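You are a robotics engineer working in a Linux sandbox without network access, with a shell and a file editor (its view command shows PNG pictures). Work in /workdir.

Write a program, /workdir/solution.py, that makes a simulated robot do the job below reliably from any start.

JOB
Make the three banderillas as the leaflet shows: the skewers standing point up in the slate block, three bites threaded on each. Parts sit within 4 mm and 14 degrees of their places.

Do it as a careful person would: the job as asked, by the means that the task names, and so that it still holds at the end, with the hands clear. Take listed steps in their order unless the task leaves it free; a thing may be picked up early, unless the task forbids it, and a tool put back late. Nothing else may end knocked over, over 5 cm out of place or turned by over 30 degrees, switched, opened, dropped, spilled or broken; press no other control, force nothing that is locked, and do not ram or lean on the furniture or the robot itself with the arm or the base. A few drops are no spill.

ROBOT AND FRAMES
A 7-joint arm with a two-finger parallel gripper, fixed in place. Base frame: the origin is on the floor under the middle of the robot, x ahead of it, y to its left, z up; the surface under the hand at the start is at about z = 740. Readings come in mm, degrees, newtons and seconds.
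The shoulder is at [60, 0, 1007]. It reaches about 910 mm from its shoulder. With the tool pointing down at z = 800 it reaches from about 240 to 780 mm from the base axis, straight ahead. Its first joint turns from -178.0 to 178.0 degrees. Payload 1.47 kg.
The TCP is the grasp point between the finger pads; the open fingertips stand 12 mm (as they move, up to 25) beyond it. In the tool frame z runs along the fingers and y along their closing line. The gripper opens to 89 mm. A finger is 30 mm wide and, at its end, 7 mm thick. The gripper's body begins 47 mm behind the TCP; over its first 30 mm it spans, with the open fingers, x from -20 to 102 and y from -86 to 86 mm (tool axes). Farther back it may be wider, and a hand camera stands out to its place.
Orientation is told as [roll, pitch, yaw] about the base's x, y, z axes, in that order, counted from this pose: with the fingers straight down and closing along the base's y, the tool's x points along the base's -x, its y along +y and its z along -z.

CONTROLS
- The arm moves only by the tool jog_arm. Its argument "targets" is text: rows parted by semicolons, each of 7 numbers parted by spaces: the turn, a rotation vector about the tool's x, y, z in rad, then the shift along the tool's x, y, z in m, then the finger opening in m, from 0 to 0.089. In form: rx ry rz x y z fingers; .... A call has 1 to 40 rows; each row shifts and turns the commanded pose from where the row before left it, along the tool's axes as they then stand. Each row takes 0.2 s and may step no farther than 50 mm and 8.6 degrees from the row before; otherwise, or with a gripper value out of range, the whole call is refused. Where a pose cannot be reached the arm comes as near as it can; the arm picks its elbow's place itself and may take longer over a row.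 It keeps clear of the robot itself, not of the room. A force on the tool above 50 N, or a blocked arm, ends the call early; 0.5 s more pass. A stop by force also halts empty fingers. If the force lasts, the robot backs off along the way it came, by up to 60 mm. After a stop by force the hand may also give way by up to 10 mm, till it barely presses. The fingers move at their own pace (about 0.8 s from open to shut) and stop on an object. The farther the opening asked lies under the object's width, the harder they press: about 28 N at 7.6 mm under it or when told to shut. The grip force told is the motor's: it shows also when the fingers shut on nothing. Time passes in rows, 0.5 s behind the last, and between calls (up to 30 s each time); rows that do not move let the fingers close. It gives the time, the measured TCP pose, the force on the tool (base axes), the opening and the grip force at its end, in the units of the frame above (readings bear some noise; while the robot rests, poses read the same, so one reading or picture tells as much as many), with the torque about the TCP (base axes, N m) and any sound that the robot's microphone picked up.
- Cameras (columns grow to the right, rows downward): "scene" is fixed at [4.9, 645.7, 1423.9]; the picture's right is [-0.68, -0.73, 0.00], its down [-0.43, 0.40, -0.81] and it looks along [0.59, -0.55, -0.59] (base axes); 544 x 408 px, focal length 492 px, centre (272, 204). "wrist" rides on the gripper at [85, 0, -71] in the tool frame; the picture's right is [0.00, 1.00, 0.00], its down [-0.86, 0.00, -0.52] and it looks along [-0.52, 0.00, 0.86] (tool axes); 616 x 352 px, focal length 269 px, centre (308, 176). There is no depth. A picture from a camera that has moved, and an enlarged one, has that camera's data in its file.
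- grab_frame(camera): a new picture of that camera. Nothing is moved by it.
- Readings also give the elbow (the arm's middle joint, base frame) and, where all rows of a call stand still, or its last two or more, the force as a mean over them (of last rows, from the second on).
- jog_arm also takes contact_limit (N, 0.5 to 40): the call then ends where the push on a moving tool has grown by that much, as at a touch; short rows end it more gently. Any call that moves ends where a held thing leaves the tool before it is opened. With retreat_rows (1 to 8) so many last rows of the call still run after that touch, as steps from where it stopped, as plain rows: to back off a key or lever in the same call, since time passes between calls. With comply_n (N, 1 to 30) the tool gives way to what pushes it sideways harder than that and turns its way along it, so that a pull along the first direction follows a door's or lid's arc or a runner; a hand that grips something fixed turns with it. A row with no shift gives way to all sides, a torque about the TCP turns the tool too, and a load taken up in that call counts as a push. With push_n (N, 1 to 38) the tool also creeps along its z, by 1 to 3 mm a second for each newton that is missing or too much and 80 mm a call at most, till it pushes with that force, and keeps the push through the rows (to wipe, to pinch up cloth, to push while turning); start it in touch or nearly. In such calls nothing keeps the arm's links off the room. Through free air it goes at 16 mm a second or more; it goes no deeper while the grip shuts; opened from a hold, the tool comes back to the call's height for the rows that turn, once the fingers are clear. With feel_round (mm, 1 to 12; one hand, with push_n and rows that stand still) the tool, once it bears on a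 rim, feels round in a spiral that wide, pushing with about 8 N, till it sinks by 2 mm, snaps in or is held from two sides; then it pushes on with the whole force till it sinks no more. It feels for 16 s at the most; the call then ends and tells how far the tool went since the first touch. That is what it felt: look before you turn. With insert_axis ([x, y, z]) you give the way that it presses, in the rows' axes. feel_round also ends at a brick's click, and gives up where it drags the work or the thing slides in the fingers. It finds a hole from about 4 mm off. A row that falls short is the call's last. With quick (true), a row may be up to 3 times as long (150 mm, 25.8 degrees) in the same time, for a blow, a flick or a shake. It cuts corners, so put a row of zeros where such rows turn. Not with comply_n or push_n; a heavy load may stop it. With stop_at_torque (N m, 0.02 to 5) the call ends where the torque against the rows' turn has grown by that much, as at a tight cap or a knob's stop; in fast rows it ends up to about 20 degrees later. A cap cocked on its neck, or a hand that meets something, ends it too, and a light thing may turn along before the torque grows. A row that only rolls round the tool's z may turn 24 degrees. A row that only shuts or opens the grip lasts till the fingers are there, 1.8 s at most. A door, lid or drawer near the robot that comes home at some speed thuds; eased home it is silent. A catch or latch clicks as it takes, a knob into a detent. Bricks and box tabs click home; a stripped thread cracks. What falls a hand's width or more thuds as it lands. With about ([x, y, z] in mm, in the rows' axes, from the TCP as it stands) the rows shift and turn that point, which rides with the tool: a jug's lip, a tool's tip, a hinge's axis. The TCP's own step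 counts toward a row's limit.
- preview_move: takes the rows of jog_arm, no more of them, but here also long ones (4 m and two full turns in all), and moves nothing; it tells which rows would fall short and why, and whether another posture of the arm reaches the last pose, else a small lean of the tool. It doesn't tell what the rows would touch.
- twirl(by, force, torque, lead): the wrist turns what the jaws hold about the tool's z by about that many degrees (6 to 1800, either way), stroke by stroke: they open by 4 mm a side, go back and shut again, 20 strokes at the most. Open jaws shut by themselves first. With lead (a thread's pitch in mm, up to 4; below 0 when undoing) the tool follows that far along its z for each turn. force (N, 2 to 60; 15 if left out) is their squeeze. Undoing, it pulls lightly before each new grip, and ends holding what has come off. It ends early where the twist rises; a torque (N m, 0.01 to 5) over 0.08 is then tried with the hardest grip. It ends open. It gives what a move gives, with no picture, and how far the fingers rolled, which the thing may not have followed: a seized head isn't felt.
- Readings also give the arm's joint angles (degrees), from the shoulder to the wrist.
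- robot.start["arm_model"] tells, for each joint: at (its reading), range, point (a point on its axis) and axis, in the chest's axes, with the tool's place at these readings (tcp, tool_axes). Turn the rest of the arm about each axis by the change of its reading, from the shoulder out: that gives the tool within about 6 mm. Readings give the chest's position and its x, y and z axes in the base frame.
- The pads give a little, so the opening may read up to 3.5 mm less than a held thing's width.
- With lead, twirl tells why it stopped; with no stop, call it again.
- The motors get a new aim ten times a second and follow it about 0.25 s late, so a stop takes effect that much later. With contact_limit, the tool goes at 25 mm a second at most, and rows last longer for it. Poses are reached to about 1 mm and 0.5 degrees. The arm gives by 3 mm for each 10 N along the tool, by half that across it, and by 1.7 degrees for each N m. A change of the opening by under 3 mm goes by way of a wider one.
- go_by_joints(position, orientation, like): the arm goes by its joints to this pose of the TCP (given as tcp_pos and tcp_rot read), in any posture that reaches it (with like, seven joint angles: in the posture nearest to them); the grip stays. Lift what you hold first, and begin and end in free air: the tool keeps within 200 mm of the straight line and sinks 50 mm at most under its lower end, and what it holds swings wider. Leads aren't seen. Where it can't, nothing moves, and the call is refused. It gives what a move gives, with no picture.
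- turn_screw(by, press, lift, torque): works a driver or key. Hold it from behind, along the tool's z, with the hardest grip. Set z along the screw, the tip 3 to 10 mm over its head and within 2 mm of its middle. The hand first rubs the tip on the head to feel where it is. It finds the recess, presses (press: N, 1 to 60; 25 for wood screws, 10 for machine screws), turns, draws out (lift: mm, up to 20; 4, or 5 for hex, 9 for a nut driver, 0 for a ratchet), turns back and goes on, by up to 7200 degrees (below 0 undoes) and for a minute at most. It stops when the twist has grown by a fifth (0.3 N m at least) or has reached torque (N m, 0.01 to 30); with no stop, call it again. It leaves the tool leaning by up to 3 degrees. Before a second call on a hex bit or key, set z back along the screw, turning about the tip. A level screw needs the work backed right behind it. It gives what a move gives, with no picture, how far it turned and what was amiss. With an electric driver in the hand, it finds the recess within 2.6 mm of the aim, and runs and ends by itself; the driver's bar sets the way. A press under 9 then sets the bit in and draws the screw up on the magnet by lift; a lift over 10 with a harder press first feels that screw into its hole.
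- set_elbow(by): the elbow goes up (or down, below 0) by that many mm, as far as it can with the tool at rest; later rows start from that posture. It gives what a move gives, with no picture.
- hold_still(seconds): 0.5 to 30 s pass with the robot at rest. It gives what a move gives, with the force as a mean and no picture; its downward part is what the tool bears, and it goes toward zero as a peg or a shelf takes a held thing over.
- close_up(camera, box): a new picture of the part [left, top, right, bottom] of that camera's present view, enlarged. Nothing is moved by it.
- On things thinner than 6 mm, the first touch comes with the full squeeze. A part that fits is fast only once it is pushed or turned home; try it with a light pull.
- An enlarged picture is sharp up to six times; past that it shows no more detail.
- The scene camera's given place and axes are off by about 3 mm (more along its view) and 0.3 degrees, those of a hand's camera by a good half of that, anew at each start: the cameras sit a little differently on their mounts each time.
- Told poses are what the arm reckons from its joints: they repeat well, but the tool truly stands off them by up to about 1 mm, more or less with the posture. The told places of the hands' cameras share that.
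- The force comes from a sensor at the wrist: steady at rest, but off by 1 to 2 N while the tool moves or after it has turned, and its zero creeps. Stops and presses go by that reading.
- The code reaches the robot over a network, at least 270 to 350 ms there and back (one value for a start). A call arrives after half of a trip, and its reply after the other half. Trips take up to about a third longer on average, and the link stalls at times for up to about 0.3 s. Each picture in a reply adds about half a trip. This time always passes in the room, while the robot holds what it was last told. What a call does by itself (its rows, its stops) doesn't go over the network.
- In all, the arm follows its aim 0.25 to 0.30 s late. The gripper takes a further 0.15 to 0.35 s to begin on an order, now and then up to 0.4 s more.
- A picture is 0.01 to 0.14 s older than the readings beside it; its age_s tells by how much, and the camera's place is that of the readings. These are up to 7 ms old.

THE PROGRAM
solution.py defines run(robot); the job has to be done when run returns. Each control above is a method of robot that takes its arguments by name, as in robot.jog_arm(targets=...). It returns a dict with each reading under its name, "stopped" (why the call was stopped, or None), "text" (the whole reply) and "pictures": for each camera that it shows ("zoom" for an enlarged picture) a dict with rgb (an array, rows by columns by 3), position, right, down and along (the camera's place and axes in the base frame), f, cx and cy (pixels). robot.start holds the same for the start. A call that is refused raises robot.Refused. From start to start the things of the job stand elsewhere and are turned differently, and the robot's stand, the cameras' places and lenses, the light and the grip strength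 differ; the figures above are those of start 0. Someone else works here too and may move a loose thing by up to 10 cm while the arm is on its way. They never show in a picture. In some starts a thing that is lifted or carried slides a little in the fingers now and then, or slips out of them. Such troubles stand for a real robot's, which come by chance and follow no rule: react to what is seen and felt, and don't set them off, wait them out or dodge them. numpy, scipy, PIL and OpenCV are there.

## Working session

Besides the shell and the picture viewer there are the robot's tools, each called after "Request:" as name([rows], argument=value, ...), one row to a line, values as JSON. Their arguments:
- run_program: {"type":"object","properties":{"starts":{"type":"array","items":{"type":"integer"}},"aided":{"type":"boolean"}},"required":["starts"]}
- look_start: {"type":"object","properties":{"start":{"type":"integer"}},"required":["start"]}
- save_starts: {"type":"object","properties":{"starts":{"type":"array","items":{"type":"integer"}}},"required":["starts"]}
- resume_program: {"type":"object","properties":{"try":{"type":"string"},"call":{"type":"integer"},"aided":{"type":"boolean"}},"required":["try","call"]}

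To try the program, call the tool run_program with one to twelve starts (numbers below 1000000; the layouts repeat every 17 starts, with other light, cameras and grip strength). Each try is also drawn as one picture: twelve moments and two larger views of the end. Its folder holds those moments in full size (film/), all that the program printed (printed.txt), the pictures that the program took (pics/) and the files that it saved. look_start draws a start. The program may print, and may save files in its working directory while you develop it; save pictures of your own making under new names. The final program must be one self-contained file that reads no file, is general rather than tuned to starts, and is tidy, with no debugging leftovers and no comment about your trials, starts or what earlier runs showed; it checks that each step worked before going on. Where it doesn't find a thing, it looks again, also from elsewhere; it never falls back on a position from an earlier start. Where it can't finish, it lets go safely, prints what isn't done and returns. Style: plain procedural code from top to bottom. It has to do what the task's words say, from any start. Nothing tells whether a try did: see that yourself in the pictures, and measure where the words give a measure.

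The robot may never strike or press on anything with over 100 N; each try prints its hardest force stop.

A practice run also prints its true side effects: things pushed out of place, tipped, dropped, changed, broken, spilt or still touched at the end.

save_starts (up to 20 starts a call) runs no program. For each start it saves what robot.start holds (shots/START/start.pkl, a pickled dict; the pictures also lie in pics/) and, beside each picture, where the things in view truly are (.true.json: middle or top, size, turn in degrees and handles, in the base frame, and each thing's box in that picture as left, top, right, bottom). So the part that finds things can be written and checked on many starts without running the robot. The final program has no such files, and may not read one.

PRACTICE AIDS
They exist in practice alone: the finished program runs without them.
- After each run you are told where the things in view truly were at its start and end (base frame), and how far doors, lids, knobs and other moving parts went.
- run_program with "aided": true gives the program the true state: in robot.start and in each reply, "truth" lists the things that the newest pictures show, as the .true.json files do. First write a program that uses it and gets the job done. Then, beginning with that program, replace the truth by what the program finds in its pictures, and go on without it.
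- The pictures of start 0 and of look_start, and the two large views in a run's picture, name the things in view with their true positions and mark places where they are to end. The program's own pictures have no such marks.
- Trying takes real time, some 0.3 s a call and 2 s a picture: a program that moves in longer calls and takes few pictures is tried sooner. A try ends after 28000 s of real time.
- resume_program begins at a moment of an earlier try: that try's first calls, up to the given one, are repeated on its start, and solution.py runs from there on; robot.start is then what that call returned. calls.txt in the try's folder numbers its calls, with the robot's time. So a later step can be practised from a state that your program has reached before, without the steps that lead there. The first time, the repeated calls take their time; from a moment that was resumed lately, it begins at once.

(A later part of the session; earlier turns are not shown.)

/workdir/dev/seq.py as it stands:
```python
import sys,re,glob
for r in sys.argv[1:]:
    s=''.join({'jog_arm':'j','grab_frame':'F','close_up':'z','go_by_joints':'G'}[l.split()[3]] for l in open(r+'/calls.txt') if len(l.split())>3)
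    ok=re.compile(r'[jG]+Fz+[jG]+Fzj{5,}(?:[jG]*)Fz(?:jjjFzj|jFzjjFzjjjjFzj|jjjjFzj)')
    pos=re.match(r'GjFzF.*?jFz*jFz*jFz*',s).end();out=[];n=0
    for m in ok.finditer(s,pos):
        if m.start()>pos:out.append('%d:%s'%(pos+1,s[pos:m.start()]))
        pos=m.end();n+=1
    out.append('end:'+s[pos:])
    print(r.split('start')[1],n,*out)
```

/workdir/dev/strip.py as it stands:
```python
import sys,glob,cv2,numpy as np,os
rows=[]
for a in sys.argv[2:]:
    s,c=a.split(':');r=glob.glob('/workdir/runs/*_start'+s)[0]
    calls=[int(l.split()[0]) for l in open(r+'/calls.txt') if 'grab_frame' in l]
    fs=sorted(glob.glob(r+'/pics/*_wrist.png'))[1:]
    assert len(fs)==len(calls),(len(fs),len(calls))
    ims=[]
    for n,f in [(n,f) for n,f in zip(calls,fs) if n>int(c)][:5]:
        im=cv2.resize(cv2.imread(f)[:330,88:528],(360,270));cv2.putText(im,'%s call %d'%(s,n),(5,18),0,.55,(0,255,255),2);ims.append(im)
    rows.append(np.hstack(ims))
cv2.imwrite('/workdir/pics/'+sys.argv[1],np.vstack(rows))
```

```bash
cd /workdir && python - <<'E'
s=open('dev/ends029.py').read()
s=s.replace("\n}\n","""
20417:((412,88,147),[(345,131,814,-123),(479,45,798,58),(480,46,818,0),(343,131,842,0),(412,88,814,-123),(412,88,797,0),(411,88,815,0),(411,88,836,0),(479,45,814,-123),(344,131,798,57),(344,131,818,0),(480,44,842,0)]),
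31873:((604,17,-1),[(685,15,814,-92),(523,19,798,-91),(523,18,818,0),(684,15,842,0),(605,16,814,-91),(605,17,797,0),(604,17,815,0),(604,17,836,0),(524,19,814,-91),(685,15,798,178),(685,14,818,0),(523,19,842,0)]),
47702:((412,88,147),[(344,131,814,-123),(479,44,798,58),(480,46,818,0),(344,130,842,0),(411,88,814,-121),(412,88,797,0),(412,88,815,0),(412,87,836,0),(479,45,814,-123),(344,131,798,57),(344,131,818,0),(480,44,842,0)]),
58111:((470,21,-166),[(392,1,814,-76),(392,1,798,104),(548,40,818,0),(547,41,842,0),(547,40,814,-76),(470,20,797,0),(469,21,815,0),(470,21,836,0),(470,20,814,-76),(548,40,798,105),(392,1,818,0),(391,0,842,0)]),
69240:((427,131,90),[(428,51,814,-180),(427,51,798,90),(427,212,818,0),(427,211,842,0),(427,211,814,-180),(426,132,797,0),(427,131,815,0),(427,131,836,0),(427,131,814,-179),(427,211,798,-90),(427,51,818,0),(427,51,842,0)]),
73556:((491,281,-101),[(506,360,814,-11),(476,202,798,-11),(507,359,818,0),(506,359,842,0),(476,202,814,-11),(491,280,797,0),(492,280,815,0),(492,280,836,0),(491,281,814,-11),(507,360,798,-101),(476,201,818,0),(476,201,842,0)]),
84989:((567,23,1),[(488,21,814,-89),(488,22,798,-88),(647,24,818,0),(487,21,842,0),(647,24,814,-88),(568,22,797,0),(568,22,815,0),(568,24,836,0),(568,23,814,-89),(646,24,798,-89),(487,22,818,0),(648,24,842,0)]),
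95323:((520,277,-88),[(523,197,814,-88),(524,196,798,2),(518,357,818,0),(517,356,842,0),(518,357,814,2),(520,277,797,0),(520,276,815,0),(520,276,836,0),(520,276,814,2),(518,357,798,92),(523,196,818,0),(524,196,842,0)]),
106671:((558,121,-170),[(479,107,814,-79),(637,135,798,100),(478,107,818,0),(638,134,842,0),(558,121,814,-80),(558,120,797,0),(558,121,815,0),(559,122,836,0),(637,134,814,-80),(479,106,798,-81),(637,134,818,0),(479,108,842,0)]),
217804:((412,88,147),[(344,131,814,-122),(479,45,798,58),(479,45,818,0),(343,132,842,0),(412,88,814,-122),(412,88,797,0),(411,88,815,0),(412,88,836,0),(479,45,814,-123),(344,131,798,57),(343,131,818,0),(478,46,842,0)]),
328150:((427,131,90),[(427,51,814,-180),(428,51,798,91),(427,212,818,0),(426,212,842,0),(426,211,814,-179),(428,131,797,0),(427,132,815,0),(426,132,836,0),(427,131,814,-180),(426,211,798,-89),(427,51,818,0),(428,52,842,0)]),
439577:((445,49,-95),[(438,-31,814,-94),(453,128,798,-96),(439,-31,818,0),(453,130,842,0),(453,129,814,175),(445,49,797,0),(446,49,815,0),(445,50,836,0),(446,49,814,175),(439,-31,798,85),(453,130,818,0),(439,-31,842,0)]),
}
""")
open('dev/ends029.py','w').write(s)
E
python dev/ends029.py | tail -12; python dev/seq.py runs/031*; cat runs/031*/printed.txt
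```

```text
20417 True worst mm 2.0 worst deg 1
31873 True worst mm 1.9 worst deg 1
47702 True worst mm 1.8 worst deg 2
58111 True worst mm 2.1 worst deg 1
69240 True worst mm 1.4 worst deg 1
73556 True worst mm 1.5 worst deg 0
84989 True worst mm 1.4 worst deg 1
95323 True worst mm 1.6 worst deg 0
106671 True worst mm 1.5 worst deg 1
217804 True worst mm 2.0 worst deg 1
328150 True worst mm 1.4 worst deg 1
439577 True worst mm 1.7 worst deg 1
106671 12 66:jGFzjFzjjjjFz end:jFzzzj
20417 12 end:jFzzzj
217804 12 202:jFzjFzjFz end:jFzzzj
31873 12 end:jFzzzj
328150 11 266:jFzjFzjjjjjFzjFzzzzzjFzjjjjFz end:jFzzzj
439577 12 28:jFzjFzjjjjFz 103:jGFzjFzjFz end:jFzzzj
47702 12 end:jFzzzj
58111 11 48:jGFzzjFzjjjjjFzjFzjjjFz 146:jFzjFzjjjjjjFzz end:jFzzzj
69240 11 157:jjjGjFzjFzjFz 273:jFzjFzjjjjjFzjFzzzzzjFzjjjjFz end:jFzzzj
73556 12 28:jFzjFzjjjjFz 140:jFzjFzjjjjjjjGGjFz end:jFzzzj
84989 12 116:jjjGjFzjFzjFzz end:jFzzzj
95323 11 178:jGFzjFzjjjjjFzjFzjjjjFz end:jFzzzj
```

```bash
cd /workdir && python dev/strip.py s1.png 58111:48 58111:146 73556:140 95323:178 84989:116; python dev/strip.py s2.png 1005:226 1010:89 1013:88 217804:202 439577:103 69240:157; python - <<'E'
import glob,cv2,numpy as np
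im=cv2.imread('pics/s2.png')[:,:1080];cv2.imwrite('pics/s2.png',cv2.resize(np.hstack([im[:810],im[810:]]),None,fx=.75,fy=.75))
ims=[]
for r in sorted(glob.glob('runs/03[01]*')):
    f=sorted(glob.glob(r+'/pics/*_wrist.png'))[-1]
    im=cv2.resize(cv2.imread(f)[10:270,128:488],None,fx=.8,fy=.8)
    cv2.putText(im,r.split('start')[1],(5,200),0,0.5,(0,255,255),2);ims.append(im)
ims.append(ims[0]*0)
cv2.imwrite('pics/ends031.png',np.vstack([np.hstack(ims[i:i+6]) for i in (0,6,12)]))
E
```

```text
(no output)
```

View /workdir/pics/s1.png

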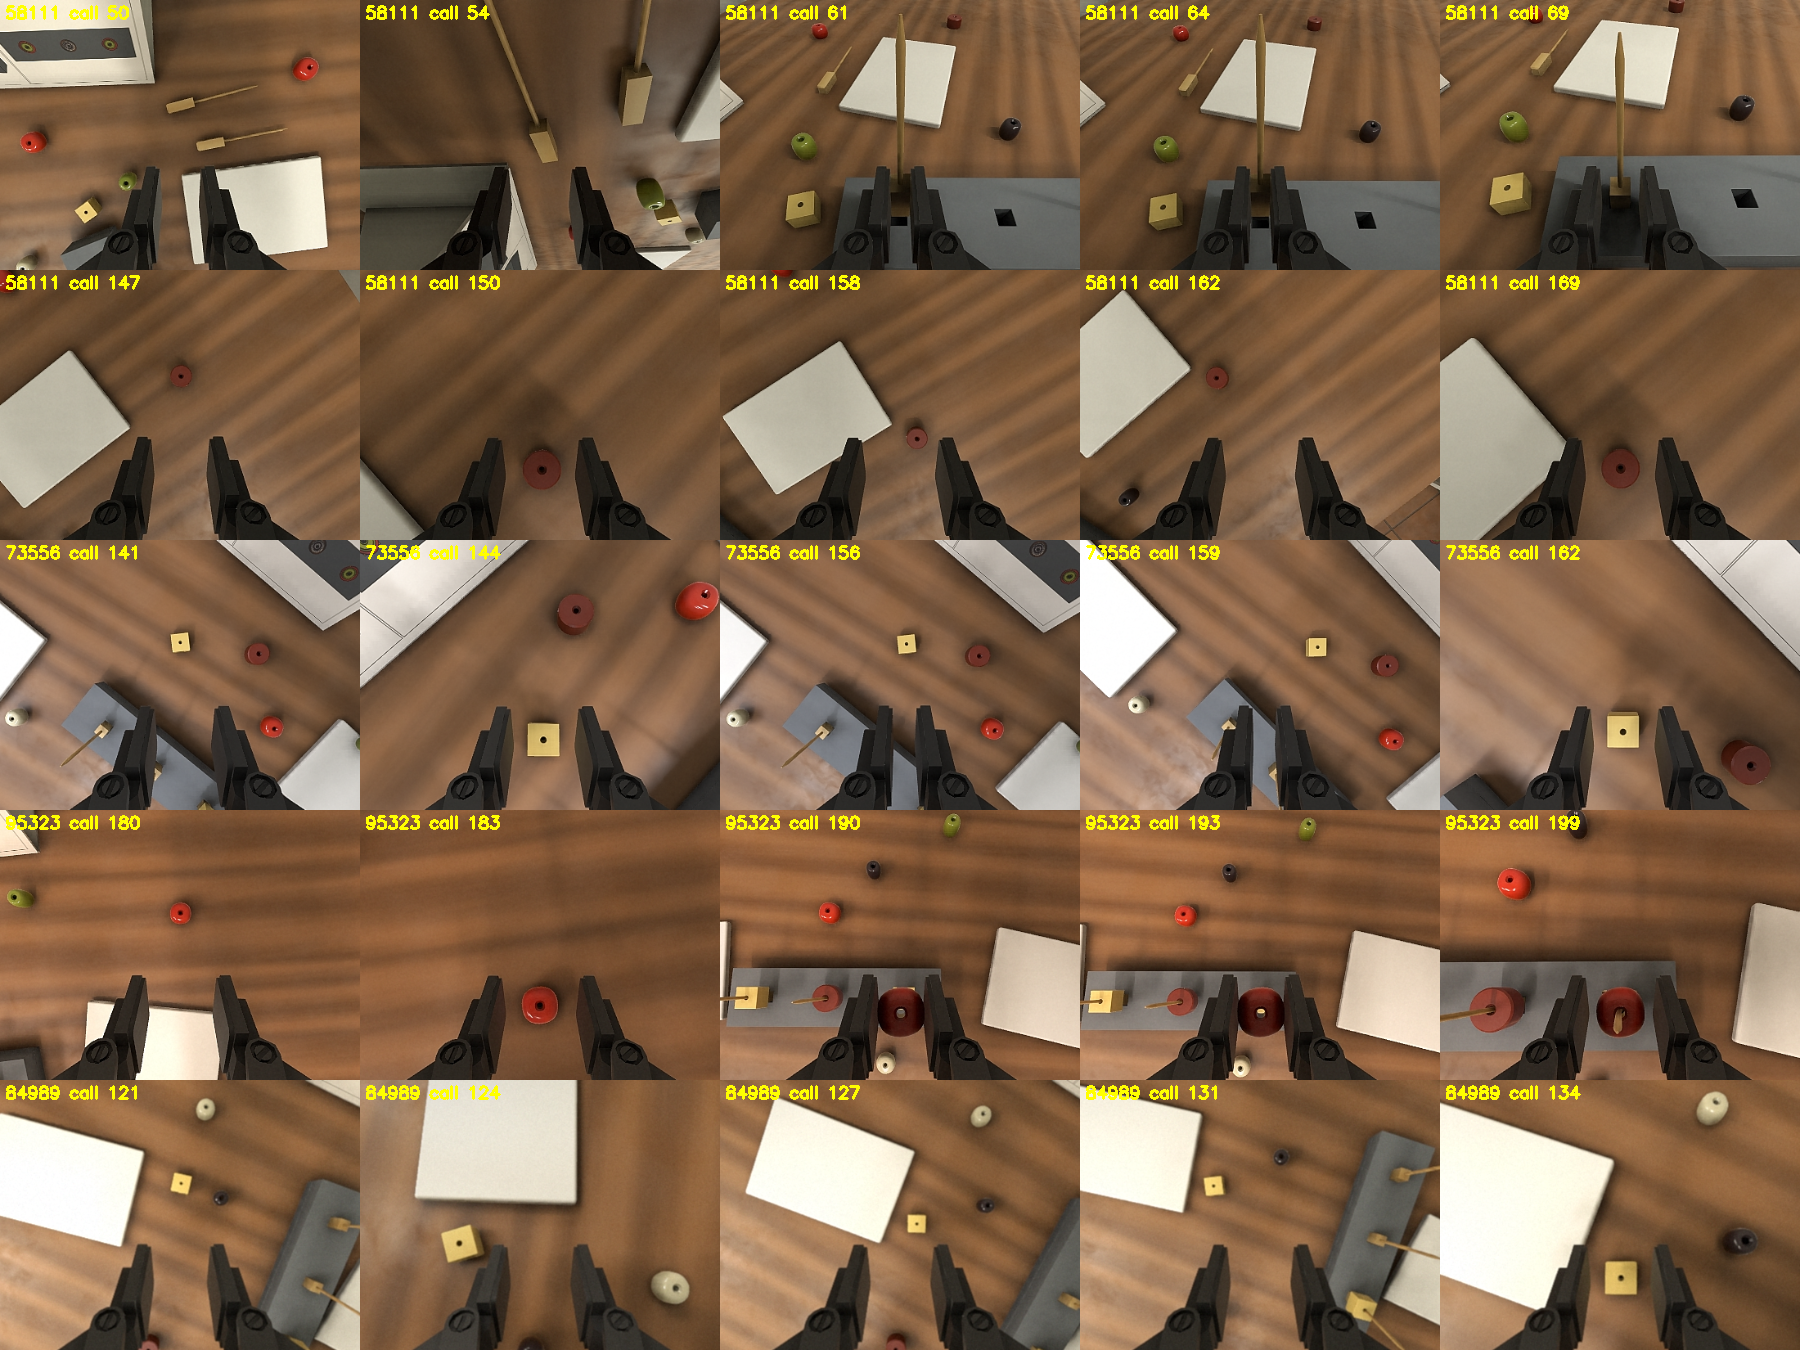

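View /workdir/pics/s2.png

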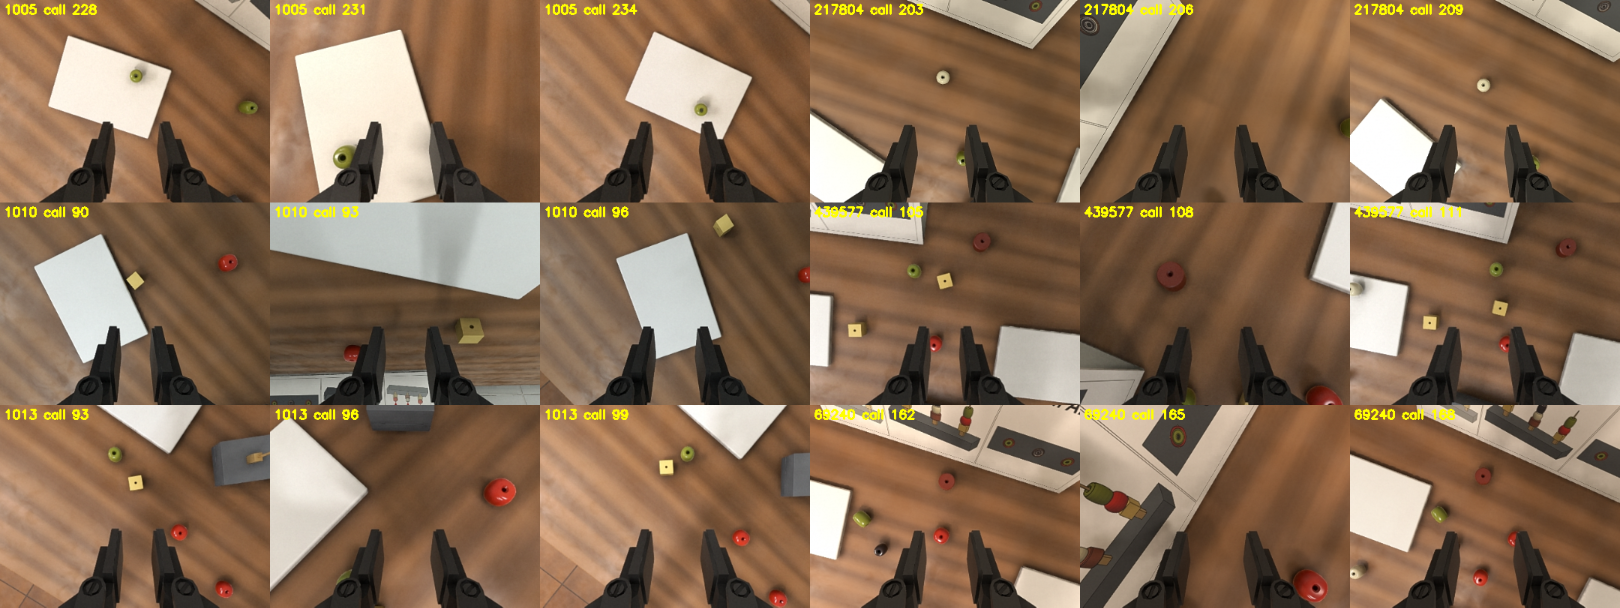

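View /workdir/pics/ends031.png

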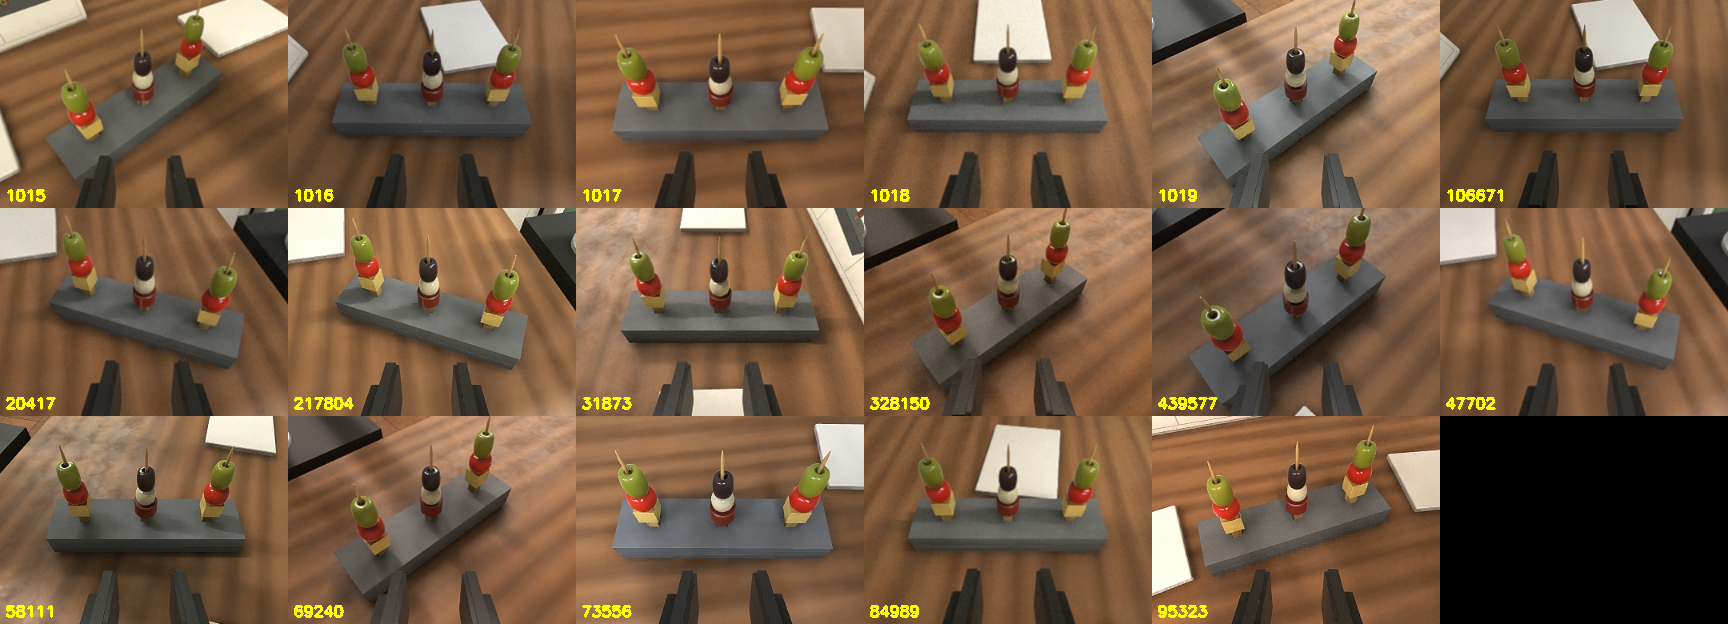

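```bash
cd /workdir && for r in runs/029* runs/030* runs/031*; do cmp -s solution.py $r/solution.py && echo same || echo DIFFERENT $r; done | sort | uniq -c; grep -nE "truth|open\(|pickle|/workdir|print\(" solution.py; python -m py_compile solution.py && echo compiles
```

```text
     29 same
1492:        print("Not done: the slate block was not found.")
1499:            print("Not done: banderilla %d lacks: %s." % (hole + 1, missing))
compiles
```

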